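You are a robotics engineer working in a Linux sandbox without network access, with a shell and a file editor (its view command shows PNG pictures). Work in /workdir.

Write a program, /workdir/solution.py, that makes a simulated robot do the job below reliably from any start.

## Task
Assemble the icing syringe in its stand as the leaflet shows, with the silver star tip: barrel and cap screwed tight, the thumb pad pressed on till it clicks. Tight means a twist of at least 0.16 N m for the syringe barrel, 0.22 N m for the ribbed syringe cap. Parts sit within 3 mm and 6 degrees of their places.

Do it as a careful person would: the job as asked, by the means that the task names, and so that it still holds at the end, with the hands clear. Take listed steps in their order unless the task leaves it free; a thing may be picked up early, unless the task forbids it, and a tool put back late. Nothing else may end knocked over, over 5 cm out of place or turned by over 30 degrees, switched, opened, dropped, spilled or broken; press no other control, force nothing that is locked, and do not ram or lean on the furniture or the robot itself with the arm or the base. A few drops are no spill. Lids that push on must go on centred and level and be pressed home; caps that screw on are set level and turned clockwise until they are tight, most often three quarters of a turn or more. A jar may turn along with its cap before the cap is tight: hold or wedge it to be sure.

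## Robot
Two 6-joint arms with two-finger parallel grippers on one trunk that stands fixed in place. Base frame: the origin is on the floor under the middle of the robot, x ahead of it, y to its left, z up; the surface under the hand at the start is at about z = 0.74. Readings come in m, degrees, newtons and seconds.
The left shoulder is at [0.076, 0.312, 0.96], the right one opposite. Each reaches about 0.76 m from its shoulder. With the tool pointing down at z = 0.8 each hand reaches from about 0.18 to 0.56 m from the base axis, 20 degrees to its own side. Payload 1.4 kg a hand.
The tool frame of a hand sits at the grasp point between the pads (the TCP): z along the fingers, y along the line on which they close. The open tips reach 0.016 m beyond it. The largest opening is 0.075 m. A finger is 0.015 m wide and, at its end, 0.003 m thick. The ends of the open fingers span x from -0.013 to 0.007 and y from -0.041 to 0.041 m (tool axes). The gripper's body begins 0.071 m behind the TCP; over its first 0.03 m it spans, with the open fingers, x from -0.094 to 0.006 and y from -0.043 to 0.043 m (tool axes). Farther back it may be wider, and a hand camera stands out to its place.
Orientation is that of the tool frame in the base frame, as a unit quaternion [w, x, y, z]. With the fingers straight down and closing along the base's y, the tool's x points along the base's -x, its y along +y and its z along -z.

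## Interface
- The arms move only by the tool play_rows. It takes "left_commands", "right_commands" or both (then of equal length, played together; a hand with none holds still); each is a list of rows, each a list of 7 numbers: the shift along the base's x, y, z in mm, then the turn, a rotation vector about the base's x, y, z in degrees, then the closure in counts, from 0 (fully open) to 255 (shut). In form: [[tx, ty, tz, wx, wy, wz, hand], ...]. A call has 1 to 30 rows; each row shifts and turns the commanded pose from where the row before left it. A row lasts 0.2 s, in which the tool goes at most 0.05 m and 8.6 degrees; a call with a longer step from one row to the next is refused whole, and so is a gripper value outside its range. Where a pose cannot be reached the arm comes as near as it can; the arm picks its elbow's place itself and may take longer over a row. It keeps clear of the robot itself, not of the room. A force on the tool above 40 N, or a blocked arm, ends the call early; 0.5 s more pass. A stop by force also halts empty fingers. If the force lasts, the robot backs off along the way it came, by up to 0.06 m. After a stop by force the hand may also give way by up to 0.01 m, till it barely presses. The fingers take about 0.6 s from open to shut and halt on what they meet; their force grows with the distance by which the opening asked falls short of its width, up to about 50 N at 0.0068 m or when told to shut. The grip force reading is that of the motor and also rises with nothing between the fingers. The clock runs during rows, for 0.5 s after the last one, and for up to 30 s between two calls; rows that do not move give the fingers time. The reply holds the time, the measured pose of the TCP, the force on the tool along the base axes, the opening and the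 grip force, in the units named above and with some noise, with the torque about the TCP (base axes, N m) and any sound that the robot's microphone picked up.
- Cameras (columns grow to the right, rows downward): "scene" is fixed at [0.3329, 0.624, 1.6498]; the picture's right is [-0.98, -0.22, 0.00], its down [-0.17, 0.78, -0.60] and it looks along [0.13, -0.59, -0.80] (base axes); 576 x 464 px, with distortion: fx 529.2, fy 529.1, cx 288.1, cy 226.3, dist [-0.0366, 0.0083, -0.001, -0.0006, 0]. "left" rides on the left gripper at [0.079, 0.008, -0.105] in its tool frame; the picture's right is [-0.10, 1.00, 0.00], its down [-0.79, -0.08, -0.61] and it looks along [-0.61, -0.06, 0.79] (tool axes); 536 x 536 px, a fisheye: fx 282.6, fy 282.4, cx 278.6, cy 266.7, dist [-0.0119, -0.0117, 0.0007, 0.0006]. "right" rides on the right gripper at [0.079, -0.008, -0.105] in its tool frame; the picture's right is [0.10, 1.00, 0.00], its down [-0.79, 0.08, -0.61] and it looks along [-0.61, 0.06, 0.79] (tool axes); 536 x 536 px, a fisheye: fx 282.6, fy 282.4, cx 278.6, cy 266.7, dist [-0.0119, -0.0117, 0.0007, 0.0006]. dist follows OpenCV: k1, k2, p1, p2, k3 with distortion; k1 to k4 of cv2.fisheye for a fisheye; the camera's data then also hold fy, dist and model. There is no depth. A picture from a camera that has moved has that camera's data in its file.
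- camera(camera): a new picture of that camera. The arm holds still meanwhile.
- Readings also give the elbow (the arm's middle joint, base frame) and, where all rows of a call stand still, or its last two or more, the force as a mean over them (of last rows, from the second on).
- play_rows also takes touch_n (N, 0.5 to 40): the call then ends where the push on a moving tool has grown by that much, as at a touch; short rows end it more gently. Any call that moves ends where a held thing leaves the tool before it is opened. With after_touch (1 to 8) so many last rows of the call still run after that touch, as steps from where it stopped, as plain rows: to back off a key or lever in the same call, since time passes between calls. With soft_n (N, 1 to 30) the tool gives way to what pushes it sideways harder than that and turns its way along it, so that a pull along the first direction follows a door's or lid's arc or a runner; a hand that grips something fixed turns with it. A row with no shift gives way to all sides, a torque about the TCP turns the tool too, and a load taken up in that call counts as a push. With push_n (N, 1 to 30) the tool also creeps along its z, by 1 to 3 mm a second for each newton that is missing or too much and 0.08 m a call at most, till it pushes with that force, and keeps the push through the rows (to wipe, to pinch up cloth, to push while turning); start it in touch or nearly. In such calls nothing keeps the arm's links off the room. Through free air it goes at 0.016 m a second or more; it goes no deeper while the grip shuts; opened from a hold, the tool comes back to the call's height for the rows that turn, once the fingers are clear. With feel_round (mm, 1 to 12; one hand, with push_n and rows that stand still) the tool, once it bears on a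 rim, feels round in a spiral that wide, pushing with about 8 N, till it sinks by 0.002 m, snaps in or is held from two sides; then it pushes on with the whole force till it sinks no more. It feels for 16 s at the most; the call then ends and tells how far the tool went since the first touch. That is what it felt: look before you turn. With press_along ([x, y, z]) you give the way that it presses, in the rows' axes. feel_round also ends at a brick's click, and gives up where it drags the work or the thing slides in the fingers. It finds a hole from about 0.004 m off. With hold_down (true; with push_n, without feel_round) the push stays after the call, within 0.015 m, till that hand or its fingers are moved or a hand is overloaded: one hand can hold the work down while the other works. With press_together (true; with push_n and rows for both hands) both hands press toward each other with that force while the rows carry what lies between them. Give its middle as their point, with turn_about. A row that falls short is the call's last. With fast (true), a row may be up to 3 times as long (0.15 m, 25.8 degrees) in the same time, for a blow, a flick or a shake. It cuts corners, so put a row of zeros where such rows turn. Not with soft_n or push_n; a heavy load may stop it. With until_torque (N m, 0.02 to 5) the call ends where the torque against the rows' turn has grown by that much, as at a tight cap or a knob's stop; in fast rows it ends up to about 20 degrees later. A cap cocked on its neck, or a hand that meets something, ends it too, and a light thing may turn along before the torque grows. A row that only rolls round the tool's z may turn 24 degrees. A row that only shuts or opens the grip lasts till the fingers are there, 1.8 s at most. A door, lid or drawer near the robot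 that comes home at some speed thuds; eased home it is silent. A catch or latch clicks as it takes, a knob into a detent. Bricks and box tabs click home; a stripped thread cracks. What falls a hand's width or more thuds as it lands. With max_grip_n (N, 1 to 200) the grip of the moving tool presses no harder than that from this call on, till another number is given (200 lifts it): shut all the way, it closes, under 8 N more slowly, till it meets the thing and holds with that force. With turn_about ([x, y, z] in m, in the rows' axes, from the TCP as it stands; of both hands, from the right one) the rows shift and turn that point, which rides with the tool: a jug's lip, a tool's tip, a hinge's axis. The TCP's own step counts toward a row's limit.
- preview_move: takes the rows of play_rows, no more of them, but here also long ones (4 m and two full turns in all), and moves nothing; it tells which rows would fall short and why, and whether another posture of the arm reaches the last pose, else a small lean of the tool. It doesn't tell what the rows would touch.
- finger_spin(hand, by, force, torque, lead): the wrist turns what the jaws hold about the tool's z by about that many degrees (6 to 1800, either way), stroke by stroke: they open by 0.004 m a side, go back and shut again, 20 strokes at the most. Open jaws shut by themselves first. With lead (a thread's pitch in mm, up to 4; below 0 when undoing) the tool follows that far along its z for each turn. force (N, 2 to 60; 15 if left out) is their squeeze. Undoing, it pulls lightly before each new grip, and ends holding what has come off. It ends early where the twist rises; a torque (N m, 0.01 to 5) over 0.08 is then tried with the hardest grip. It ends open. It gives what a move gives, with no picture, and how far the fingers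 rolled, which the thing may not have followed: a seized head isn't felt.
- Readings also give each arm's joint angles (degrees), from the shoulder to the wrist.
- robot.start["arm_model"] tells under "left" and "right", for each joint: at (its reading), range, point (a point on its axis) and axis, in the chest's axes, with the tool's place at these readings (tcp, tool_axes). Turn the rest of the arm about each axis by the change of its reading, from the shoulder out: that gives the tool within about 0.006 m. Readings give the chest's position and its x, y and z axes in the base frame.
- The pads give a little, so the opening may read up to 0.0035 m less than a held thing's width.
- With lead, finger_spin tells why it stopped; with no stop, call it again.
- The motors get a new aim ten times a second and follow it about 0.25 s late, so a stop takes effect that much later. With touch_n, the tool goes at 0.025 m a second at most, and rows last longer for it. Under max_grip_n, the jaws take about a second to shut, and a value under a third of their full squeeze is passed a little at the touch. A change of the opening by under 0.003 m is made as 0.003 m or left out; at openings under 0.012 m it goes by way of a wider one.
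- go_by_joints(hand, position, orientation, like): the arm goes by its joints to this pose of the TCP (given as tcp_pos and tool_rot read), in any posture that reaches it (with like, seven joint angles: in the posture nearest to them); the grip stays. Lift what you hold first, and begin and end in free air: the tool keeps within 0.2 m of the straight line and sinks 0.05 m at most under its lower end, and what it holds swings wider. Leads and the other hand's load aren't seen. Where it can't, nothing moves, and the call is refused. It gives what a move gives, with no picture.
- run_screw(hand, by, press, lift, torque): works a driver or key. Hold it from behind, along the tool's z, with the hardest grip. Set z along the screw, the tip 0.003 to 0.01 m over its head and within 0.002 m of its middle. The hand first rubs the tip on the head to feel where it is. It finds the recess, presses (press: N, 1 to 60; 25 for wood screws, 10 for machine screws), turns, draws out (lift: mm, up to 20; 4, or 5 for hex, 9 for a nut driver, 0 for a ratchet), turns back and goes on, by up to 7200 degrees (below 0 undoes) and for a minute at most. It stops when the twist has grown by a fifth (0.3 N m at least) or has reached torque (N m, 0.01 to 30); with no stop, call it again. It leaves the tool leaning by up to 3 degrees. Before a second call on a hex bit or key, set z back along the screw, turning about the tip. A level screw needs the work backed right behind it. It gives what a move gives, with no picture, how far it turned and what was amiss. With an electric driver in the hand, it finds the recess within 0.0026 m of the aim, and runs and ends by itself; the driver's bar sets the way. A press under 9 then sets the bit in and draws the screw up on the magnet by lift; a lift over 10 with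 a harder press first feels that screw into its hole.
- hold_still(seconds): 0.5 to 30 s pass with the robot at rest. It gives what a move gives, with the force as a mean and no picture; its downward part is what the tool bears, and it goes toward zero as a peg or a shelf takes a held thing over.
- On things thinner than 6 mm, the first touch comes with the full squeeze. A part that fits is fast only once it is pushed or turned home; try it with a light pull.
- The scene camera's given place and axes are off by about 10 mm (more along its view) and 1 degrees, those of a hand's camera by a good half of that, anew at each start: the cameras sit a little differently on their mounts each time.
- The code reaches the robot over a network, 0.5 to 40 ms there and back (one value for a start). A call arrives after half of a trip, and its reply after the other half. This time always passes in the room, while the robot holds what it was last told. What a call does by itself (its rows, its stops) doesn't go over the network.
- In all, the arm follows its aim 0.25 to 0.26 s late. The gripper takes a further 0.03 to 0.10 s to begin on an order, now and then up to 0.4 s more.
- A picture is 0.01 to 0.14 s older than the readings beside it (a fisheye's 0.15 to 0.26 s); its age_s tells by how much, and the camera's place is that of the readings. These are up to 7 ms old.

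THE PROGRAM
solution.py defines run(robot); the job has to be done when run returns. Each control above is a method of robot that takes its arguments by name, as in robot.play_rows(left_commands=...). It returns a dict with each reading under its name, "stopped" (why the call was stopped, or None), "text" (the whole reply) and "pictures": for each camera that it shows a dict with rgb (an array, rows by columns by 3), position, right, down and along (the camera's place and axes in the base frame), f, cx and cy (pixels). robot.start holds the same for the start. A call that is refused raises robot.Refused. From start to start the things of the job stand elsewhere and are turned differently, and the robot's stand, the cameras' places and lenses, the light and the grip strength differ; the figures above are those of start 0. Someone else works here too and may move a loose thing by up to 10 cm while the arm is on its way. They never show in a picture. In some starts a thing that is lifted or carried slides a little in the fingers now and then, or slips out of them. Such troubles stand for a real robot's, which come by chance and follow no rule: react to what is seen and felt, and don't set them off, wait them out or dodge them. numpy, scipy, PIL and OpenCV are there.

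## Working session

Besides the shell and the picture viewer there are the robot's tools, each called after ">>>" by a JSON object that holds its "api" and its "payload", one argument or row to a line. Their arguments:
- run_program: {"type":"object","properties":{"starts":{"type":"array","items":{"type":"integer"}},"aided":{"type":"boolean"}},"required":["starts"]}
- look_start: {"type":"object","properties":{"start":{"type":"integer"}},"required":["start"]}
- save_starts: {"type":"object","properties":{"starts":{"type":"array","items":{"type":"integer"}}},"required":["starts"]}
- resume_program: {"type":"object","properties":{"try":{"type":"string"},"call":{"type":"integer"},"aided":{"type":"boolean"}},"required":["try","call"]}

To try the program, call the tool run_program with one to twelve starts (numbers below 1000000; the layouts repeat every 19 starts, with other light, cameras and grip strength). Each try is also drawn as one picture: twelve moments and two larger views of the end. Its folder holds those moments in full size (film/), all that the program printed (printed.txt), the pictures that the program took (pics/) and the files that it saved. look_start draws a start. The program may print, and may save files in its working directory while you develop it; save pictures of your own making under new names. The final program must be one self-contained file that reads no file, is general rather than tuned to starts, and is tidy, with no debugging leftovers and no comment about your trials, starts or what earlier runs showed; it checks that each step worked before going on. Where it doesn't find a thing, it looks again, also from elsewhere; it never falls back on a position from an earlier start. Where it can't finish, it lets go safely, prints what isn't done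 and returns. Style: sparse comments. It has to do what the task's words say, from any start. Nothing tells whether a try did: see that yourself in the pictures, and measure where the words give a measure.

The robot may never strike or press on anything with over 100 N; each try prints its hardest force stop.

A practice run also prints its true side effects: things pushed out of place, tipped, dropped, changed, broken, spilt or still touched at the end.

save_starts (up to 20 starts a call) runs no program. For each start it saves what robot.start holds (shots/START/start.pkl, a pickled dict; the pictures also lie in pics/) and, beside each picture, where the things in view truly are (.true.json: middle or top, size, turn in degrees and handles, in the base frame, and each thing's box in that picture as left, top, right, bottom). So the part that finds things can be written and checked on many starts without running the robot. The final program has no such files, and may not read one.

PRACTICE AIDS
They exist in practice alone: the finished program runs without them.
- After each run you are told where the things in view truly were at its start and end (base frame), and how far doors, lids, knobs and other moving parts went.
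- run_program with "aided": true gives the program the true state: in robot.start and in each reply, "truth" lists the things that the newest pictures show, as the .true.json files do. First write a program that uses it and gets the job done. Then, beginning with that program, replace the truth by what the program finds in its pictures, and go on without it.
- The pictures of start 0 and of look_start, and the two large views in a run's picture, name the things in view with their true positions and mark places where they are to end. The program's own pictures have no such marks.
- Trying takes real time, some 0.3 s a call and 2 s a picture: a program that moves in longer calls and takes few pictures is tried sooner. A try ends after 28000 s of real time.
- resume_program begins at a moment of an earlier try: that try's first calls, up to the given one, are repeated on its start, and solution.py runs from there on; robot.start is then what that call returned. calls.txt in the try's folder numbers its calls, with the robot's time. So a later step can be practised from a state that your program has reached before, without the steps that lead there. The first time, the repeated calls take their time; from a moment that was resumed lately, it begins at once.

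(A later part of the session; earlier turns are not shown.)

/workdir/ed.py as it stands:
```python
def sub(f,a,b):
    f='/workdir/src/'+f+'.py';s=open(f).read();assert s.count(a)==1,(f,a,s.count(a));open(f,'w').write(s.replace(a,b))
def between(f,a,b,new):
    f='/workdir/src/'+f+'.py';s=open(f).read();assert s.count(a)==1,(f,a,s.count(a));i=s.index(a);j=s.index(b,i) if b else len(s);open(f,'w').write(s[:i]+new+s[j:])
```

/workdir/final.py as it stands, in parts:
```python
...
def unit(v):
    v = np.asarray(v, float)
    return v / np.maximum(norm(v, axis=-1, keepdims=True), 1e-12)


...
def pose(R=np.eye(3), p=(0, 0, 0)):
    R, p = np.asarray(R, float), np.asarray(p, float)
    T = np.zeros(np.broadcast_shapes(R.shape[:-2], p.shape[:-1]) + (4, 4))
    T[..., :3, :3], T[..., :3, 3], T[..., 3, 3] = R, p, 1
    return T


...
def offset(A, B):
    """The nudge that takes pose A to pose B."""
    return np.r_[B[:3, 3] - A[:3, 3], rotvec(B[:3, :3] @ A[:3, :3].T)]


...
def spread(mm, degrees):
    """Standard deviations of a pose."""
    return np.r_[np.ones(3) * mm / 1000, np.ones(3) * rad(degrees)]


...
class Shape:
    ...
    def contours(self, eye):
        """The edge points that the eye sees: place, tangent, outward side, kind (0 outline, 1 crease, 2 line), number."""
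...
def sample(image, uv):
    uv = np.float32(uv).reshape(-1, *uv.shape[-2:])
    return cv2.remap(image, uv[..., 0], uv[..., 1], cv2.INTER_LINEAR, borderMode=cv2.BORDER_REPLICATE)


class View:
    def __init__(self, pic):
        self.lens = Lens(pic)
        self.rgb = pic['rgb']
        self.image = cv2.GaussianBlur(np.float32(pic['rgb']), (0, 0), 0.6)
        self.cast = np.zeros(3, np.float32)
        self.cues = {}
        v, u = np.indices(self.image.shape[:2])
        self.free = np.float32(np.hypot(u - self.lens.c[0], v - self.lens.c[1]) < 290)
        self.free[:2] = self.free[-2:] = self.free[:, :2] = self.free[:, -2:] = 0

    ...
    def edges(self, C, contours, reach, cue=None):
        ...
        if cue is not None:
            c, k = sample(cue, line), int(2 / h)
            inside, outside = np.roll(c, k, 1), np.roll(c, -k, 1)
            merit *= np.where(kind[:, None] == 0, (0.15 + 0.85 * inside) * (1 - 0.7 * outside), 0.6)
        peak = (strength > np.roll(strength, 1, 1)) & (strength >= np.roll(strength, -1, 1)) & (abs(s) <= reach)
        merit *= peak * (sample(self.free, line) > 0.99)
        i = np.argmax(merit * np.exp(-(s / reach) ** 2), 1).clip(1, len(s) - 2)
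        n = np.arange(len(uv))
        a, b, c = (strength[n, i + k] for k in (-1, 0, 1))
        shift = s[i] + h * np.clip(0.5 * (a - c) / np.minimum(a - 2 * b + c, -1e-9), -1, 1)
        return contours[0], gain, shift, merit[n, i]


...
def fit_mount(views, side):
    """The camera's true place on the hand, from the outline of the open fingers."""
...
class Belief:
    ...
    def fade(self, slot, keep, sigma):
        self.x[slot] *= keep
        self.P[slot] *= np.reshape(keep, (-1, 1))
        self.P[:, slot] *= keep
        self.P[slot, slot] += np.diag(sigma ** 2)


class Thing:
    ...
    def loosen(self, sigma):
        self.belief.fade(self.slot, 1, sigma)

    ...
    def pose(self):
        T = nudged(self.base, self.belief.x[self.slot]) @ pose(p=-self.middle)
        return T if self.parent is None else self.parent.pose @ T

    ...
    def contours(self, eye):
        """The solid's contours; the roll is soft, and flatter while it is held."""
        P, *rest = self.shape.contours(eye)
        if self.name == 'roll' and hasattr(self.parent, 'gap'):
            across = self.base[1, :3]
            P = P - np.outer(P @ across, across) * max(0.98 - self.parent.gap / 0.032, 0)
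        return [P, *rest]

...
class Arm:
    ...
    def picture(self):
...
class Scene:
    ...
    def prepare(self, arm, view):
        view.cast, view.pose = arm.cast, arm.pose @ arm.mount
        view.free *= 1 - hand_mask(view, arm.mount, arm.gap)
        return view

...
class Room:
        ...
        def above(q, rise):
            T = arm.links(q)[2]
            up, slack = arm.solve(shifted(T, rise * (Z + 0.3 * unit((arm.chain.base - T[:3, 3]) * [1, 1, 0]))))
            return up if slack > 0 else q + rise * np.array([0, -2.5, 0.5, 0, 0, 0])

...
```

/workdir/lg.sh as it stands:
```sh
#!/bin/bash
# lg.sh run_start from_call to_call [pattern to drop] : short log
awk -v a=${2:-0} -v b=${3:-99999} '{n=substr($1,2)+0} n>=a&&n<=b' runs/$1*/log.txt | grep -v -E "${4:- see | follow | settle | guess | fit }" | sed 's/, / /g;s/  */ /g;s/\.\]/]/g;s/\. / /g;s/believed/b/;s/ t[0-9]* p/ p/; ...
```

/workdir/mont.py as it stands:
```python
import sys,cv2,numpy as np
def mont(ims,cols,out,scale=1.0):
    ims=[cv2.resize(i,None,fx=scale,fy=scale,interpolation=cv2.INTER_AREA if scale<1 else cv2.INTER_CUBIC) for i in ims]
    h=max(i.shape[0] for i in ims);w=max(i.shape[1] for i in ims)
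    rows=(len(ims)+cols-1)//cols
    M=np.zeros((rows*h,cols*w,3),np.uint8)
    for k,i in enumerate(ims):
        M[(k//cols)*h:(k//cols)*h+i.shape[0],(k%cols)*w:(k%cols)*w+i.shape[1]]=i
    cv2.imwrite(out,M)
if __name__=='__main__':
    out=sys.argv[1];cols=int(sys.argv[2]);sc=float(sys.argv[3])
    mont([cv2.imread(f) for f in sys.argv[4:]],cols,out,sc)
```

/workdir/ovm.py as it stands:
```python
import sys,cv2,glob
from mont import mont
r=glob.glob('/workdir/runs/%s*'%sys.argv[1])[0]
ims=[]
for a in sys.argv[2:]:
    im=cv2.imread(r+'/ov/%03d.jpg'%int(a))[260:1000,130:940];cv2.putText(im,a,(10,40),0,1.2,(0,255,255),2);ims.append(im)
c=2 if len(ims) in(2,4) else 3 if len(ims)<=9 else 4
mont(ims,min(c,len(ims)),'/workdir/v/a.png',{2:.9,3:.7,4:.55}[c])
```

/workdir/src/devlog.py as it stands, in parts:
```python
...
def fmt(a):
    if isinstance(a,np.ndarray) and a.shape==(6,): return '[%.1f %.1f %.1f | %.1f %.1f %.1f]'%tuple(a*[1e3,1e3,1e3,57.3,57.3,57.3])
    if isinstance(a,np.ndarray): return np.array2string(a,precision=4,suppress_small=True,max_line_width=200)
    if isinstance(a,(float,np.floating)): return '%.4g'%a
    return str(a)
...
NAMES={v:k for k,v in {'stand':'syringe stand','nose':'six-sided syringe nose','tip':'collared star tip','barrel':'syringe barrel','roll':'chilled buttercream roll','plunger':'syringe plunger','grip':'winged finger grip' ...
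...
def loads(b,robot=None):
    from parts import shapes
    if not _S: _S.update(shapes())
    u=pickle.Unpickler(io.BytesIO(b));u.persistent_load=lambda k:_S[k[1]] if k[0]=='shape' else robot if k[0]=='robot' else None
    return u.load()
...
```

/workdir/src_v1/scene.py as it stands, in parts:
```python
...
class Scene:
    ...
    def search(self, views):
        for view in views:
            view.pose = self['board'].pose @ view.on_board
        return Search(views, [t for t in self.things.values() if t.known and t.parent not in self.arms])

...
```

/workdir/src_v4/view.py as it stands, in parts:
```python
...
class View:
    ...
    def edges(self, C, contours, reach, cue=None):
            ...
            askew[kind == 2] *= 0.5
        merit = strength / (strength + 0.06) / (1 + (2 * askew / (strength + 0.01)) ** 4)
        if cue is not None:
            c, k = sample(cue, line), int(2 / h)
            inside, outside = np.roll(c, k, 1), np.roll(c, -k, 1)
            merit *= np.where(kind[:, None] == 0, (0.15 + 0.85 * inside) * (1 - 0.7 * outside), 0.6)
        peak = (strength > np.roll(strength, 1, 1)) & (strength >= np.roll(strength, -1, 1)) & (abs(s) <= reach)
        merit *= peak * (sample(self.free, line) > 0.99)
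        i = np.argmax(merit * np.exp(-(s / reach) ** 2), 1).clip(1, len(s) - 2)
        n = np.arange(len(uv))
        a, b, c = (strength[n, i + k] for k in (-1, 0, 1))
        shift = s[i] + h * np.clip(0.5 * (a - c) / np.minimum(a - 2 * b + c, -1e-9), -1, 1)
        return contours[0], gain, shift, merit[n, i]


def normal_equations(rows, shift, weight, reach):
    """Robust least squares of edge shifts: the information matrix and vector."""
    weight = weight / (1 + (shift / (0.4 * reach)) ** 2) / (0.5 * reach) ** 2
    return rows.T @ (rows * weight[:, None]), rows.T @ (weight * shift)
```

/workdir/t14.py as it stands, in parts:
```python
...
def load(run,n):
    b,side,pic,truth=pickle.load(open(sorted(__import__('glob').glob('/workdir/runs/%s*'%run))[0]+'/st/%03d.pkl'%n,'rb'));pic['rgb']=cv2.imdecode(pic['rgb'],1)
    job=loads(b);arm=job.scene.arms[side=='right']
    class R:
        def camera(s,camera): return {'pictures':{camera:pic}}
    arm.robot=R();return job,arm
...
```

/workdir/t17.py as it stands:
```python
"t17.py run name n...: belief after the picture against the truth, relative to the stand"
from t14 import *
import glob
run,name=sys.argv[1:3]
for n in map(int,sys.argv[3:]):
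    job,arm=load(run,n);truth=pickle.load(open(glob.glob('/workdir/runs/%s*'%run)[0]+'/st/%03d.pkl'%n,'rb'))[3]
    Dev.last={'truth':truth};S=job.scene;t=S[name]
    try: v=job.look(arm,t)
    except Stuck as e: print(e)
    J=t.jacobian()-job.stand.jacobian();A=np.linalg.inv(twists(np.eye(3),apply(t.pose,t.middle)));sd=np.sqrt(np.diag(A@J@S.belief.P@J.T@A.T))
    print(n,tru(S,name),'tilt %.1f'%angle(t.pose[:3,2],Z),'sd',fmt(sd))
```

```bash
cd /workdir && cp -r src src_v5 && python - <<'EOF'
from ed import *
sub('view',"""        a, b, c = (strength[n, i + k] for k in (-1, 0, 1))
""","""        if LINEAR:
            light = np.gradient(sum(sample(self.light, line + k * along[:, None]) for k in (-1.2, 0, 1.2)), axis=1)
            strength = np.where(kind[:, None] == 2, strength, norm(light, axis=2))
            j = (i[:, None] + np.arange(-int(1 / h), int(1 / h) + 1)).clip(1, len(s) - 2)
            sure, i = merit[n, i], j[n, np.argmax(strength[n[:, None], j], 1)]
            merit[n, i] = sure
        a, b, c = (strength[n, i + k] for k in (-1, 0, 1))
""")
sub('view',"""        self.cast = np.zeros(3, np.float32)
""","""        self.light = cv2.GaussianBlur(np.float32(pic['rgb'] / 255) ** LINEAR, (0, 0), 0.6)
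        self.cast = np.zeros(3, np.float32)
""")
sub('view',"TONES =","import os;LINEAR=float(os.environ.get('LIN',0))\nTONES =")
EOF
cat > t24.py <<'EOF'
"bias of the in-hand estimate just above the mate: t24.py names runs..."
from t14 import *
import re,glob,multiprocessing as mp
def one(a):
    run,n,name=a
    b,side,pic,truth=pickle.load(open('runs/%s/st/%03d.pkl'%a[:2],'rb'));pic['rgb']=cv2.imdecode(pic['rgb'],1)
    job=loads(b);arm=job.scene.arms[side=='right']
    class R:
        def camera(s,camera): return {'pictures':{camera:pic}}
    arm.robot=R();S=job.scene;t=S[name];t.loosen(spread(3,1));job.scene.belief.fade(arm.offsets,1,arm.DRIFT*2)
    truth={NAMES.get(t['name'],t['name']):t for t in truth}
    try: v=S.see(arm,S.prepare(arm,arm.picture()));d=(np.array(truth[name]['centre'])-truth['stand']['centre']-(t.centre-S['stand'].centre))*1000
    except (Stuck,KeyError): return None
    h=unit((t.centre-v.pose[:3,3])*[1,1,0])
    return np.r_[d@h,d@np.cross(Z,h),d[2],v.sightings[name].score]
for name in sys.argv[1].split(','):
  jobs=[]
  for r in sys.argv[2:]:
   for f in sorted(glob.glob('runs/%s*/log.txt'%r)):
    for l in open(f):
        m=re.search(r' p(\d+) +above.* %s true'%name,l)
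        if m and os.path.exists(os.path.dirname(f)+'/st/%03d.pkl'%int(m[1])): jobs.append((f.split('/')[1],int(m[1]),name));break
  with mp.Pool(2) as p: R=np.array([r for r in p.map(one,jobs[:30]) if r is not None and abs(r[:3]).max()<7])
  print(name,len(R),'away,side,up,score',R.mean(0).round(2),R.std(0).round(2),'away',' '.join('%.1f'%x for x in np.sort(R[:,0])),flush=True)
EOF
for l in 0 2.2; do LIN=$l python t24.py pad,nose,tip,plunger,grip,cap,barrel,roll 042 043 044 047; done
```

```text
pad 18 away,side,up,score [ 1.51 -0.13 -0.77  0.76] [1.76 0.32 1.12 0.07] away -0.7 -0.2 -0.2 0.2 0.4 0.4 0.5 0.9 1.1 1.3 1.4 1.5 1.5 2.1 3.0 3.1 3.9 6.9
nose 26 away,side,up,score [ 0.19 -0.06  0.62  0.71] [0.63 0.49 0.41 0.07] away -1.6 -1.5 -0.2 -0.2 -0.1 -0.1 -0.0 -0.0 0.0 0.1 0.2 0.2 0.2 0.3 0.3 0.4 0.4 0.5 0.5 0.6 0.6 0.6 0.7 0.7 0.8 1.7
tip 26 away,side,up,score [-1.51  0.15  0.42  0.73] [0.96 0.51 0.61 0.04] away -3.5 -3.1 -3.0 -2.5 -2.4 -2.3 -2.0 -1.8 -1.8 -1.8 -1.7 -1.5 -1.4 -1.4 -1.3 -1.3 -1.3 -1.3 -1.2 -1.1 -0.9 -0.9 -0.4 -0.2 0.1 0.9
plunger 23 away,side,up,score [ 0.37 -0.19 -1.    0.63] [0.68 0.72 0.79 0.08] away -1.2 -1.1 -1.1 -0.0 -0.0 0.1 0.1 0.3 0.4 0.4 0.6 0.6 0.7 0.7 0.7 0.7 0.7 0.7 0.9 0.9 1.1 1.2 1.2
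grip 23 away,side,up,score [-0.12 -0.41 -0.57  0.76] [0.49 0.38 0.58 0.04] away -0.9 -0.7 -0.7 -0.7 -0.7 -0.6 -0.4 -0.4 -0.4 -0.3 -0.1 -0.1 -0.0 0.0 0.0 0.1 0.1 0.1 0.2 0.4 0.5 0.8 1.0
cap 20 away,side,up,score [ 0.36 -0.06 -0.2   0.73] [0.41 0.53 0.64 0.04] away -0.1 -0.1 -0.0 -0.0 0.0 0.0 0.0 0.2 0.2 0.2 0.2 0.3 0.4 0.5 0.6 0.7 0.8 0.9 1.2 1.2
barrel 25 away,side,up,score [ 0.6  -0.43 -1.24  0.67] [0.46 0.53 0.42 0.05] away -0.4 -0.3 0.1 0.1 0.3 0.3 0.4 0.4 0.4 0.4 0.4 0.5 0.5 0.7 0.7 0.8 0.9 0.9 1.0 1.0 1.2 1.2 1.2 1.3 1.4
roll 23 away,side,up,score [ 0.25  0.57 -0.9   0.79] [0.69 0.49 0.52 0.08] away -1.7 -1.0 -0.4 -0.4 -0.3 -0.2 0.0 0.1 0.2 0.3 0.3 0.4 0.4 0.5 0.5 0.6 0.7 0.8 0.9 0.9 1.0 1.2 1.2
pad 18 away,side,up,score [-0.03 -0.04 -0.08  0.78] [1.69 0.34 1.01 0.09] away -1.7 -1.7 -1.4 -1.2 -1.1 -0.8 -0.8 -0.7 -0.7 -0.3 -0.3 0.1 0.3 0.4 0.4 0.6 2.6 5.6
nose 26 away,side,up,score [0.05 0.03 0.66 0.73] [0.68 0.45 0.38 0.08] away -1.8 -1.3 -0.6 -0.5 -0.5 -0.4 -0.3 -0.3 -0.1 -0.1 -0.1 0.1 0.2 0.2 0.2 0.2 0.2 0.4 0.4 0.5 0.5 0.6 0.6 0.7 0.7 1.7
tip 26 away,side,up,score [-0.47  0.18 -0.11  0.72] [0.83 0.48 0.42 0.03] away -2.0 -1.6 -1.6 -1.5 -1.4 -1.0 -1.0 -0.9 -0.9 -0.8 -0.8 -0.7 -0.6 -0.6 -0.3 -0.3 -0.2 -0.2 -0.1 0.0 0.2 0.3 0.5 0.7 1.1 1.4
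plunger 23 away,side,up,score [-0.22 -0.16 -0.58  0.62] [0.58 0.74 0.74 0.07] away -1.6 -1.5 -1.5 -0.6 -0.4 -0.3 -0.3 -0.3 -0.2 -0.1 -0.1 -0.1 -0.1 -0.0 -0.0 0.1 0.1 0.1 0.1 0.2 0.3 0.5 0.7
grip 23 away,side,up,score [-0.22 -0.39 -0.27  0.74] [0.51 0.39 0.6  0.02] away -1.1 -1.0 -0.9 -0.8 -0.7 -0.6 -0.5 -0.5 -0.4 -0.4 -0.4 -0.3 -0.3 0.0 0.0 0.0 0.1 0.2 0.3 0.3 0.4 0.7 0.8
cap 20 away,side,up,score [ 0.07 -0.09  0.23  0.73] [0.44 0.53 0.45 0.03] away -0.8 -0.6 -0.4 -0.3 -0.2 -0.2 -0.2 -0.2 -0.1 0.0 0.1 0.1 0.1 0.2 0.5 0.5 0.6 0.7 0.7 0.8
barrel 25 away,side,up,score [ 0.48 -0.47 -0.83  0.67] [0.47 0.54 0.36 0.05] away -0.5 -0.4 -0.0 -0.0 0.0 0.1 0.2 0.3 0.3 0.3 0.4 0.4 0.4 0.5 0.6 0.6 0.7 0.9 0.9 0.9 1.1 1.1 1.1 1.1 1.2
roll 24 away,side,up,score [ 1.07  0.64 -1.29  0.76] [1.41 0.91 1.03 0.08] away -1.1 -0.6 -0.5 0.2 0.3 0.3 0.6 0.7 0.8 0.8 0.9 1.0 1.1 1.1 1.2 1.2 1.3 1.3 1.5 1.6 1.6 1.6 1.8 6.9
```

```bash
cd /workdir && cat > t28.py <<'EOF'
from t14 import *
import view
D=[]
for s in range(19):
    st=pickle.load(open('shots/%d/start.pkl'%s,'rb'))
    for side in('left','right'):
        M=[]
        for l in(0,2.2):
            view.LINEAR=l;M.append(fit_mount([View(st['pictures'][side])],side))
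        D.append(np.r_[offset(*M),offset(MOUNTS[side],M[1])])
D=np.array(D);print(fmt(D.mean(0)[:6]),fmt(D.std(0)[:6]),fmt(D.mean(0)[6:]),fmt(D.std(0)[6:]))
EOF
python t28.py; sed -i 's/    return np.r_\[d@h/    if abs(d@h)>2.4: print(a,d.round(1))\n    return np.r_[d@h/' t24.py;  LIN=2.2 python t24.py pad,roll 042 043 044 047
```

```text
[0.3 0.0 -0.7 | 0.0 -0.2 0.0] [0.1 0.1 0.2 | 0.0 0.1 0.0] [0.3 -0.3 -0.7 | -0.1 -0.2 0.0] [4.7 3.6 4.8 | 0.3 0.3 0.3]
('044_start6', 133, 'pad') [ 1.7 -4.1  9.3]
('047_start6', 150, 'pad') [-1.1  2.4 -1. ]
('044_start0', 103, 'pad') [-0.8  5.6  3.2]
pad 18 away,side,up,score [-0.03 -0.04 -0.08  0.78] [1.69 0.34 1.01 0.09] away -1.7 -1.7 -1.4 -1.2 -1.1 -0.8 -0.8 -0.7 -0.7 -0.3 -0.3 0.1 0.3 0.4 0.4 0.6 2.6 5.6
('042_start7', 72, 'roll') [ 5.8  5.9 -5.4]
roll 24 away,side,up,score [ 1.07  0.64 -1.29  0.76] [1.41 0.91 1.03 0.08] away -1.1 -0.6 -0.5 0.2 0.3 0.3 0.6 0.7 0.8 0.8 0.9 1.0 1.1 1.1 1.2 1.2 1.3 1.3 1.5 1.6 1.6 1.6 1.8 6.9
```

```bash
cd /workdir && cp src_v5/view.py src/view.py && python - <<'EOF'
from ed import *
between('view',"        i = np.argmax(merit * np.exp","\n\ndef normal_equations","""        i = np.argmax(merit * np.exp(-(s / reach) ** 2), 1)
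        n = np.arange(len(uv))
        if reach < 7:
            # The lens blurs light, not pixel values, so the edge is where the light changes fastest.
            light = sum(sample(self.light, line + k * along[:, None]) for k in (-1.2, 0, 1.2))
            strength = np.where(kind[:, None] == 2, strength, norm(np.gradient(light, axis=1), axis=2))
        j = np.argmax(strength * (abs(s - s[i, None]) <= (reach < 7)), 1).clip(1, len(s) - 2)
        a, b, c = (strength[n, j + k] for k in (-1, 0, 1))
        shift = s[j] + h * np.clip(0.5 * (a - c) / np.minimum(a - 2 * b + c, -1e-9), -1, 1)
        return contours[0], gain, shift, merit[n, i]
""")
sub('view',"""        self.cast = np.zeros(3, np.float32)
""","""        self.light = cv2.GaussianBlur(np.float32(pic['rgb'] / 255) ** 2.2, (0, 0), 0.6)
        self.cast = np.zeros(3, np.float32)
""")
sub('belief',"0.98 - self.parent.gap","0.975 - self.parent.gap")
EOF
sed -n '/i = np.argmax(merit/,/^def normal/p' src/view.py | tail -6; N=50 W=150 ./lg.sh 047_start13 0 200 " see |follow|settle |fit|guess|watch|rivals|\[\[|found|turned"
```

```text
        a, b, c = (strength[n, j + k] for k in (-1, 0, 1))
        shift = s[j] + h * np.clip(0.5 * (a - c) / np.minimum(a - 2 * b + c, -1e-9), -1, 1)
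        return contours[0], gain, shift, merit[n, i]


def normal_equations(rows, shift, weight, reach):
c0 p1 === checkpoint nose
c22 p11 pick stand left 0.7319 beta 24 [-0.0029 0.0029 0.0631]
c31 p14 settled [-0.2 -1.1 1.0 | 0.1 0.0 -0.4]
c32 p14 gap 0.0618 0.0642 54.7
c35 p15 in hand [0.1 -0.5 0.3 | 0.2 -0.2 -0.3] gap 0.0618 up 0.02073
c35 p15 place True 0.2768
c51 p17 down [-2.7 1.7 2.1 | 0.5 0.4 0.2]
c55 p18 left [-2.0 3.0 -0.0 | 0.0 -0.1 1.0]
c55 p18 pick nose left 2.333 beta 0 [0 0 0.0383]
c67 p21 settled [0.3 -0.3 -0.7 | 0.3 -1.6 -0.7]
c68 p21 gap 0.0098 0.0334 25.7
c69 p21 STUCK the fingers did not get hold of the nose
c95 p29 pick nose left 3.247 beta 72 [-0.0095 0.0079 0.0329]
c103 p32 settled [-0.9 1.1 -0.9 | -0.1 0.2 0.1]
c104 p32 gap 0.039 0.0334 21.1
c105 p32 STUCK the fingers did not get hold of the nose
c136 p42 pick nose left 3.264 beta 48 [-0.0064 0.0037 0.0254]
c155 p45 settled [2.0 0.9 1.5 | 0.1 0.6 -0.4]
c156 p45 gap 0.039 0.04 22
c158 p46 in hand [1.5 0.2 0.4 | -0.3 -1.0 0.6] gap 0.039 up 0.02822
c158 p46 place True 1.37
c167 p48 above [1.9 -1.3 5.2 | -0.1 -0.7 0.2] nose true [ 2 -1 86] tilt 7 b [1.7 -1.4 83.6]
c168 p48 landed [-0.5 0.9 -4.6 | 0.8 0.1 0.1] nose true [ 1 1 77] tilt 7 b [-0.6 0.5 73.8]
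c169 p48 lowered 0.0565 [0.8 0.8 1.8 | 0.2 0.3 0.1] 3.5 nose true [ 1 1 76] tilt 7 b [0.8 0.6 72.7]
c175 p50 CHECK nose 0.7126 185.7 0 [0.1 -0.0 0.1 | -0.9 0.1 0.2] nose true [ 0 0 71] tilt 0 b [0.1 0.1 70.5]
c175 p50 DONE nose nose true [ 0 0 71] tilt 0 b [0.1 0.1 70.5]
c175 p50 === checkpoint tip
c175 p50 pick tip left 5.636 beta 120 [-0.0113 0 0.0425]
c184 p53 settled [0.0 -0.4 0.9 | -0.2 0.5 -0.2]
c185 p53 gap 0.0223 0.024 21.1
c187 p54 in hand [0.3 0.2 1.8 | 0.5 -1.2 0.8] gap 0.0223 up 0.03066
c187 p54 place False 4.939
c193 p56 down [1.2 -0.5 -3.2 | -0.3 -0.3 -0.0]
c197 p57 left [1.1 1.2 -3.5 | -0.4 -0.3 -0.5]
c197 p57 pick tip left 3.031 beta 84 [-0.0099 0 0.0501]
```

```bash
cd /workdir && grep -E "found nose|nose [0-9]+ \[|watch nose" runs/047_start13/log.txt | head -24 | cut -c1-150; python ovm.py 047_start13 21 32 45 48
```

```text
c22 t50 p11  nose 0 [[0.6, 0.27], [0.54, -0.31]] [1.22 1.2  1.15 0.47] [1.16 1.16 1.15]
c22 t50 p11  found nose 1.163 [0.5909 0.2743 0.75  ] err [0, 4, -1] tilt 0 true 0
c59 t111 p19     watch nose 0.7588 237.7
c61 t114 p20     watch nose 0.7479 269.2
c63 t116 p21     watch nose 0.3714 250.9
c95 t175 p29  nose 0 [[0.61, 0.28], [0.58, 0.22]] [0.83 0.82 0.75 0.13] [1.02 1.03 0.89]
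c95 t175 p29  found nose 1.029 [0.6022 0.2773 0.7464] err [-1, 4, -1] tilt 19 true 17
c99 t192 p30     watch nose 0.815 32.21
c136 t259 p42  found nose 1.211 [0.6055 0.2782 0.7459] err [-1, 4, 0] tilt 17 true 15
c139 t268 p43     watch nose 0.7381 231.2
c141 t271 p44     watch nose 0.7383 249.9
c143 t273 p45     watch nose 0.6595 219
c158 t286 p46     watch nose 0.7281 203
c160 t293 p47     watch nose 0.6191 203
c162 t296 p48     watch nose 0.6913 206
c171 t305 p49     watch nose 0.7002 112
```

View /workdir/v/a.png

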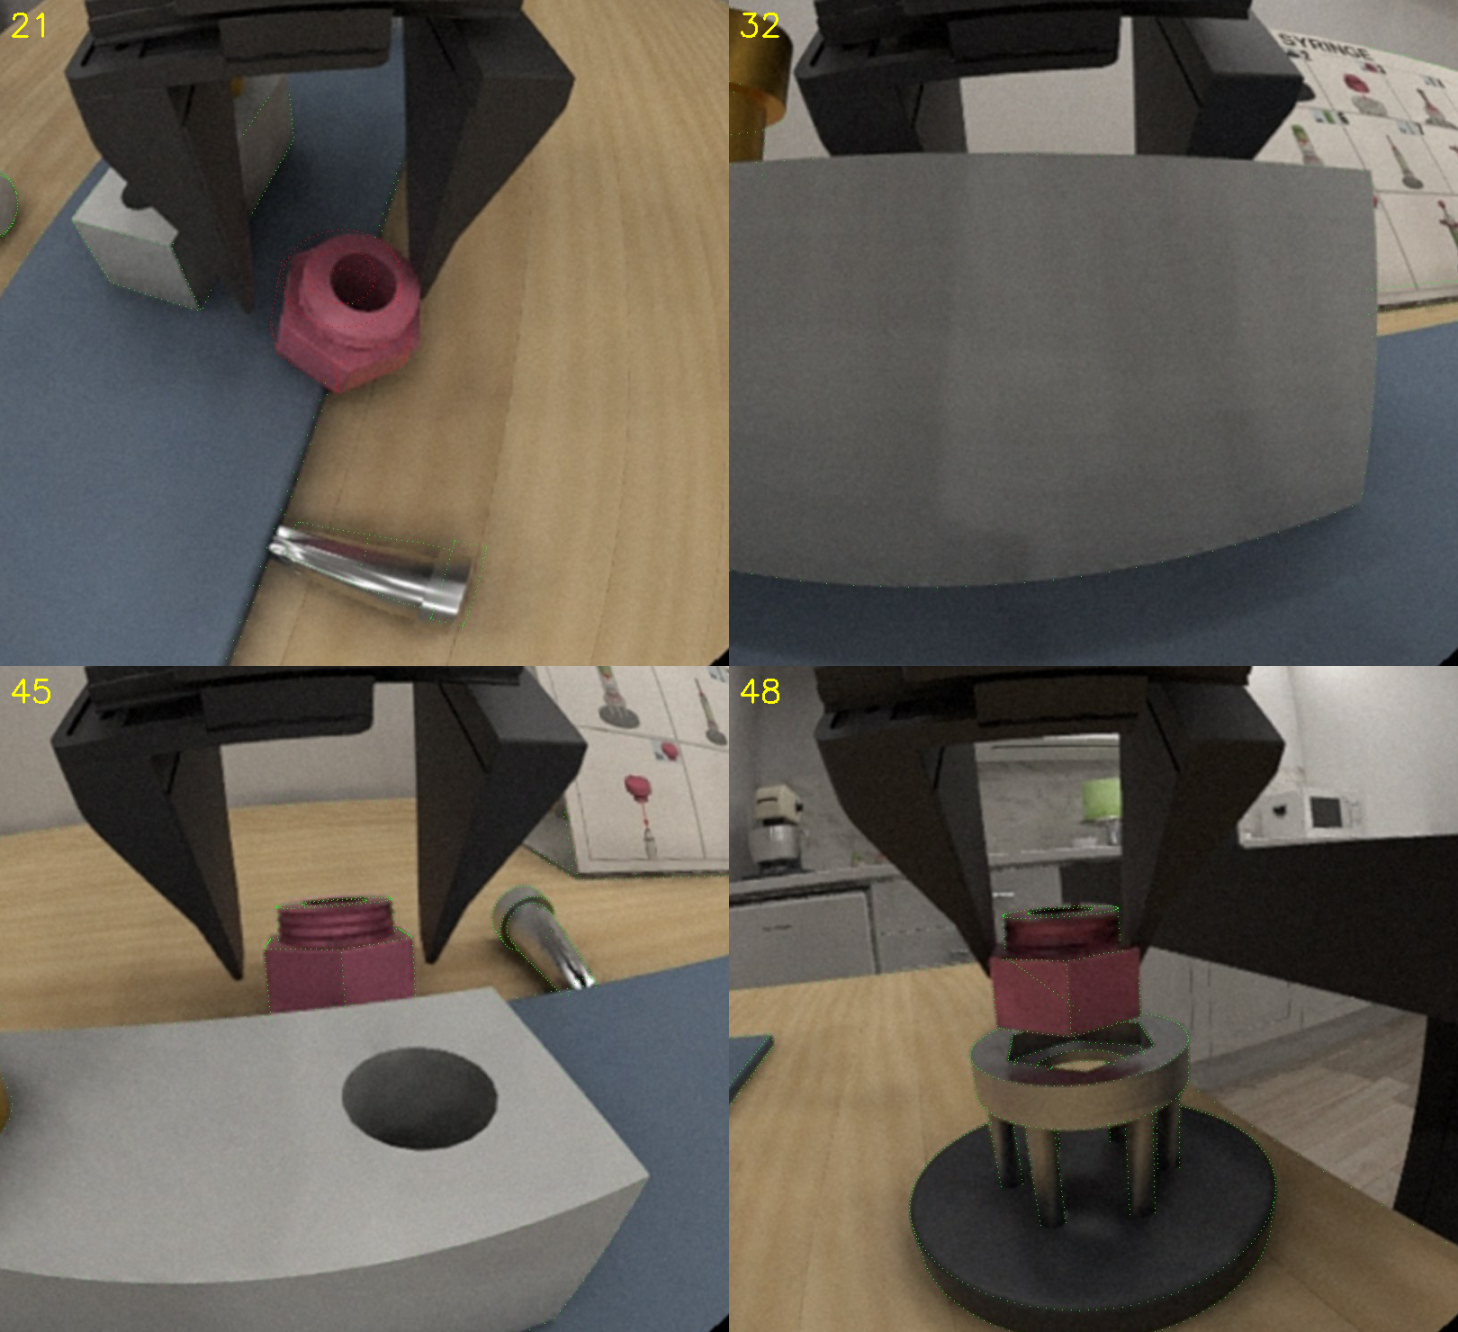

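```bash
cd /workdir && cat > t29.py <<'EOF'
import re,glob,sys,collections,numpy as np
D=collections.defaultdict(list)
for r in sys.argv[1:]:
  for f in glob.glob('runs/%s*/log.txt'%r):
    phase='';
    for l in open(f):
        if '  pick ' in l: phase='pick'
        elif '  gap ' in l and 'in hand' not in l: phase='held'
        elif ' landed ' in l or ' down ' in l: phase='in'
        m=re.search(r' p(\d+) +watch (\w+) ([\d.]+) ([\d.]+)',l)
        if m: D[m[2],phase].append((float(m[3]),f.split('/')[1][1:].replace('_start','s')+'p'+m[1]))
for k in sorted(D):
    v=sorted(D[k]);x=[a for a,b in v]
    print(*k,len(v),np.percentile(x,[10,50]).round(2),' '.join('%.2f:%s'%a for a in v[:3] if a[0]<.6))
EOF
python t29.py 043 044 047
```

```text
barrel held 140 [0.75 1.01] 0.55:47s12p48 0.58:43s2p39 0.59:43s15p39
barrel in 296 [0.68 0.92] 0.50:44s6p54
barrel pick 144 [0.7  0.84] 0.52:43s6p43 0.55:47s11p36 0.56:43s13p55
cap held 69 [0.57 0.76] 0.24:43s15p99 0.47:43s2p107 0.47:43s15p108
cap in 119 [0.65 0.69] 
cap pick 63 [0.71 0.8 ] 0.29:47s8p90 0.38:47s8p89 0.55:44s4p82
grip held 54 [0.71 0.76] 
grip in 26 [0.65 0.75] 
grip pick 57 [0.77 0.8 ] 0.04:43s16p74 0.06:47s13p116
nose held 60 [0.69 0.73] 
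nose in 25 [0.59 0.66] 0.58:44s3p27 0.58:44s3p26 0.58:47s12p25
nose pick 64 [0.63 0.72] 0.37:47s13p21 0.52:47s18p21 0.54:47s18p20
pad held 62 [0.64 0.75] 0.45:44s0p102 0.48:44s0p103 0.49:44s6p128
pad in 60 [0.69 0.76] 0.48:44s0p104 0.51:44s6p134
pad pick 69 [0.59 0.79] 0.03:44s5p111 0.34:44s0p96 0.34:44s0p97
plunger held 62 [0.54 0.67] 0.36:44s3p86 0.37:44s3p85 0.48:47s12p94
plunger in 24 [0.38 0.51] 0.27:44s3p87 0.32:44s3p98 0.37:44s3p97
plunger pick 60 [0.55 0.7 ] 0.34:47s12p84 0.43:47s12p85 0.48:47s12p83
roll held 57 [0.72 0.83] 0.58:44s7p62 0.58:47s17p61
roll in 24 [0.49 0.61] 0.46:47s11p62 0.46:47s17p111 0.49:47s0p62
roll pick 59 [0.76 0.84] 0.03:47s12p65 0.05:44s6p76
stand held 369 [0.74 0.84] 0.36:47s17p60 0.59:44s5p41 0.59:47s17p61
stand in 459 [0.76 0.83] 0.04:44s6p136 0.09:44s6p137 0.52:47s17p63
stand pick 66 [0.78 0.84] 
tip held 69 [0.71 0.94] 
tip in 23 [0.78 1.  ] 
tip pick 69 [0.67 0.83] 0.50:47s12p37 0.56:43s13p47 0.56:47s12p38
```

```bash
cd /workdir && python - <<'EOF'
import cv2,numpy as np
ims=[]
for r,n in (('047_start8',89),('047_start8',90),('047_start12',84),('047_start18',21)):
    im=cv2.imread('runs/%s/ov/%03d.jpg'%(r,n));im=im[200:800,230:830].copy();cv2.putText(im,'%s p%d'%(r,n),(5,25),0,.8,(0,255,255),2);ims.append(im)
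cv2.imwrite('v/a.png',np.vstack([np.hstack(ims[:2]),np.hstack(ims[2:])]))
EOF
N=14 W=150 ./lg.sh 047_start13 400 452 " see |follow|settle |fit|guess|rivals|\[\[|found|turned"
```

```text
c401 p95 watch plunger 0.7978 208.3
c403 p96 watch plunger 0.7715 206.8
c403 p96 settled [-0.0 0.5 0.8 | 0.1 -0.4 -0.0]
c404 p96 gap 0.0108 0.012 23.8
c406 p97 watch plunger 0.6652 111.7
c406 p97 in hand [0.3 -0.1 1.0 | -0.0 0.4 -0.0] gap 0.0108 up 0.03098
c406 p97 place True 1.881
c409 p98 watch plunger 0.6173 112.6
c409 p98 watch stand 0.6332 14.76
c411 p99 watch plunger 0.7323 113.6
c411 p99 watch stand 0.7234 19.25
c411 p99 STUCK the left arm cannot go straight on
c439 p109 place True 1.841
c441 p110 watch plunger 0.6438 112.6
```

View /workdir/v/a.png

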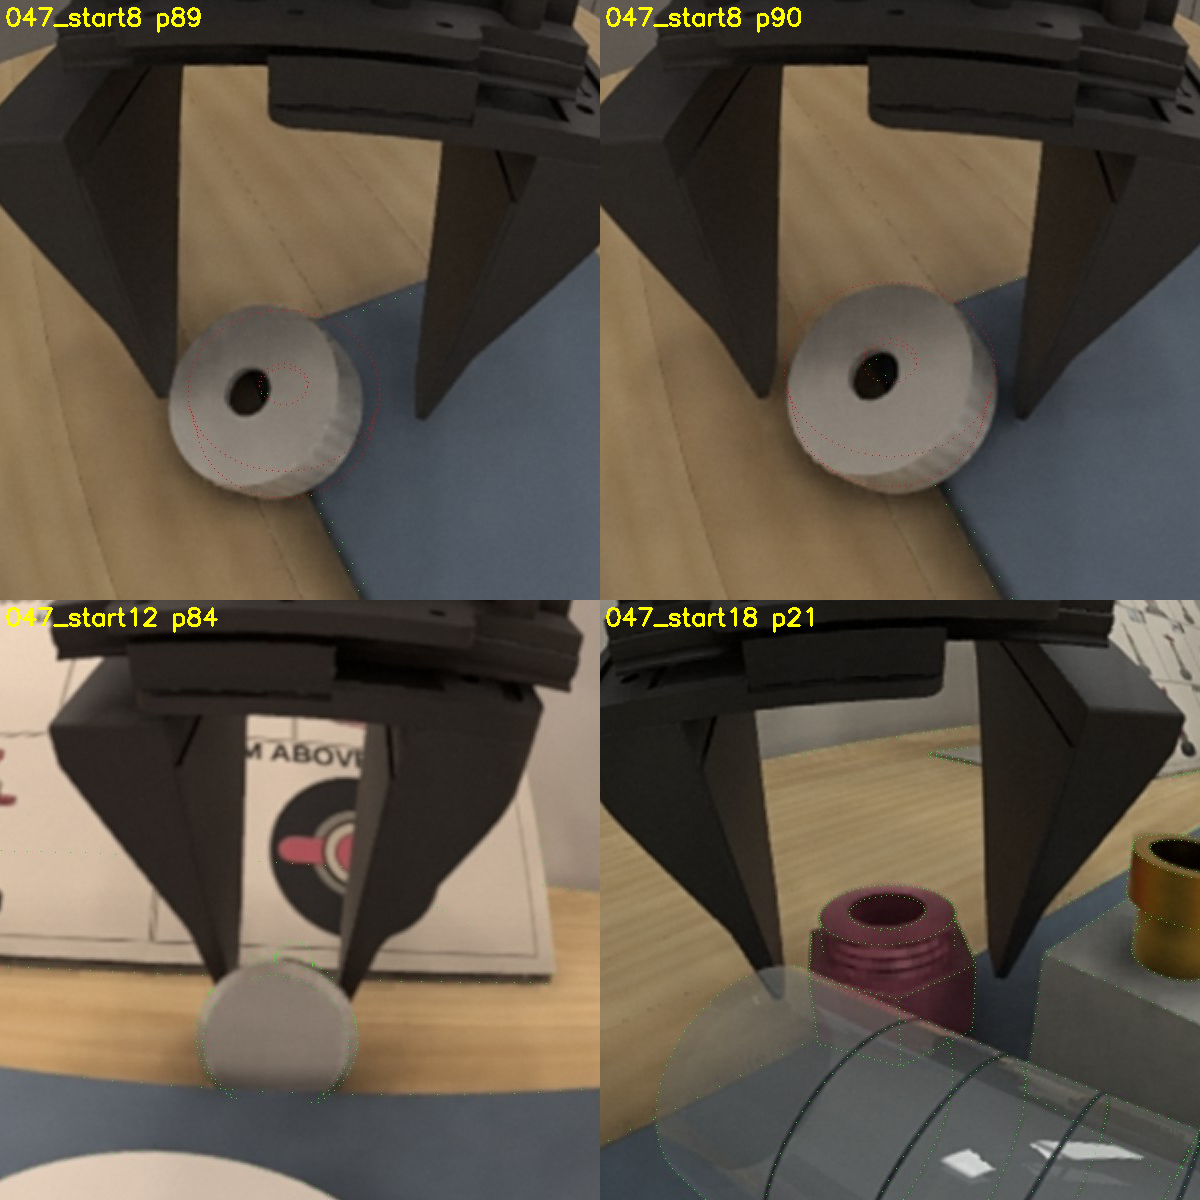

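```bash
cd /workdir && N=24 W=150 ./lg.sh 047_start13 406 412 "fit|guess|found"; N=24 W=150 ./lg.sh 047_start13 439 456 "fit|guess|found"; python t17.py 047_start13 plunger 98 99 110 111 112
```

```text
c406 p97 see l tab0.81/70 boa0.67/303 blo0.79/70 lea0.65/190 plu0.67/111 gri0.81/71 cap0.74/18
c406 p97 watch plunger 0.6652 111.7
c406 p97 in hand [0.3 -0.1 1.0 | -0.0 0.4 -0.0] gap 0.0108 up 0.03098
c406 p97 place True 1.881
c408 p97 follow l 33 miss [0.1 -0.29 0.53 -0.19 0.2 0.39] way [-1 1 1 -1 -1 1] F [1.3 0.7 -0.6] bend 89
c409 p98 see l tab0.93/77 boa0.93/130 lea0.52/64 sta0.32/20 nos0.21/18 bar0.43/23 rol0.65/17 plu0.52/110 gri0.92/21 cap0.88/74 pad0.73/39
c409 p98 watch plunger 0.6173 112.6
c409 p98 watch stand 0.6332 14.76
c410 p98 follow l 6 miss [0.15 -0.14 -0.2 0.46 -0.29 0.15] way [-1 -1 1 -1 1 1] F [3.6 -0.2 0.6] bend 101
c410 p98 settle [-0.2 -0.5 -2.2 | 0.1 -0.4 -0.2]
c411 p99 see l tab0.96/90 boa0.89/141 lea0.45/102 sta0.45/20 nos0.12/27 bar0.34/23 rol0.33/19 plu0.73/113 gri0.91/36 cap0.89/73 pad0.73/39
c411 p99 watch plunger 0.7323 113.6
c411 p99 watch stand 0.7234 19.25
c411 p99 STUCK the left arm cannot go straight on
c439 p109 see r tab0.65/88 boa0.70/162 lea0.37/114 sta0.54/102 gri0.67/81 cap0.86/72
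c439 p109 place True 1.841
c440 p109 follow l 24 miss [0.05 0.0 0.46 -0.3 0.2 0.3] way [-1 1 1 -1 -1 1] F [-0.1 0.1 -0.3] bend 91
c441 p110 see l tab0.96/77 boa0.92/135 lea0.88/66 sta0.54/17 nos0.16/23 bar0.44/21 rol0.68/18 plu0.64/112 gri0.94/40 cap0.91/74 pad0.72/39
c441 p110 watch plunger 0.6438 112.6
c441 p110 watch stand 0.725 17.2
c441 p110 settle [2.7 -0.9 0.1 | -2.8 -1.3 -0.6]
c443 p110 settle [1.4 0.3 1.8 | -0.8 -0.1 0.6]
c444 p111 see l tab0.96/86 boa0.93/130 lea0.73/80 sta0.55/16 nos0.20/19 bar0.43/24 rol0.28/19 plu0.71/112 gri0.88/25 cap0.89/75 pad0.76/39
c444 p111 watch plunger 0.7079 112.6
c444 p111 watch stand 0.7325 16.59
c445 p111 follow l 2 miss [-0.03 0.09 0.03 -0.14 0.13 0.12] way [1 1 1 -1 -1 1] F [0.9 0.5 -0.1] bend 92
c445 p111 settle [-0.2 0.1 1.1 | -0.2 -0.0 -0.0]
c445 p111 above [0.4 -0.3 2.9 | -0.2 -0.6 0.0] plunger true [ 4 2 233] tilt 1 b [2.6 2.9 231.9]
c446 p111 landed [-0.6 -0.6 -2.3 | 0.1 0.3 -0.0] plunger true [ 4 2 228] tilt 2 b [2.2 2.4 226.6]
c447 p111 follow l 2 miss [0.08 -0.28 -0.28 0.11 -0.53 0.07] way [1 1 1 -1 0 0] F [-0.3 0.2 3.7] bend 92
c447 p111 lowered 0.1797 [1.0 -1.0 4.4 | -0.7 -0.1 0.1] 3.7 plunger true [ 5 1 228] tilt 2 b [3.4 2.4 226.0]
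c448 p111 follow l 12 miss [-0.04 -0.1 0.57 0.2 1.54 -0.21] way [1 -1 1 -1 -1 1] F [3.2 -1.2 -0.1] bend 93
c449 p112 see l tab0.87/84 boa0.93/141 lea0.87/58 sta0.15/18 nos0.13/24 bar0.11/55 rol0.31/11 plu0.57/112 gri0.91/32 cap0.87/77 pad0.71/40
c449 p112 watch plunger 0.5735 112.6
c449 p112 wriggled [-7.5 5.0 -5.1 | 2.1 0.0 -2.8] plunger true [ 2 4 218] tilt 1 b [-5.5 6.9 216.5]
c450 p112 follow l 2 miss [-0.22 0.39 0.07 0.0 0.09 0.53] way [1 1 1 -1 -1 1] F [0.3 1.2 0.3] bend 96
c450 p112 lowered 0.1747 [-1.6 -0.5 -2.9 | 0.5 0.8 0.1] 0.3 plunger true [ 8 0 217] tilt 2 b [1.0 2.5 213.7]
c451 p112 follow l 2 miss [-0.22 0.29 -0.12 -0.64 0.18 -0.08] way [1 1 0 -1 0 -1] F [-1.9 0.0 1.7] bend 95
98  plunger true [  2.   3. 243.] yaw -198 tilt 1, believed [0.6, 2.4, 241.7] tilt 0.7 sd [0.7 0.8 1.0 | 0.5 0.4 1.7]
99  plunger true [  1.   1. 242.] yaw -191 tilt 2, believed [0.0, 0.9, 241.1] tilt 1.4 sd [1.9 1.6 1.1 | 0.7 0.7 5.0]
110  plunger true [  2.   1. 240.] yaw -197 tilt 1, believed [0.2, 1.7, 238.8] tilt 1.2 sd [2.3 1.5 0.8 | 0.7 0.9 4.3]
111  plunger true [  1.   1. 238.] yaw -198 tilt 1, believed [-0.2, 1.7, 237.3] tilt 1.2 sd [1.8 1.2 0.8 | 0.6 0.8 4.2]
112  plunger true [  2.   4. 218.] yaw -197 tilt 1, believed [-5.5, 7.3, 216.3] tilt 1.2 sd [1.4 0.9 1.0 | 0.6 0.7 3.9]
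```

```bash
cd /workdir && python ovm.py 047_start13 98 99 111 112
```

```text
(no output)
```

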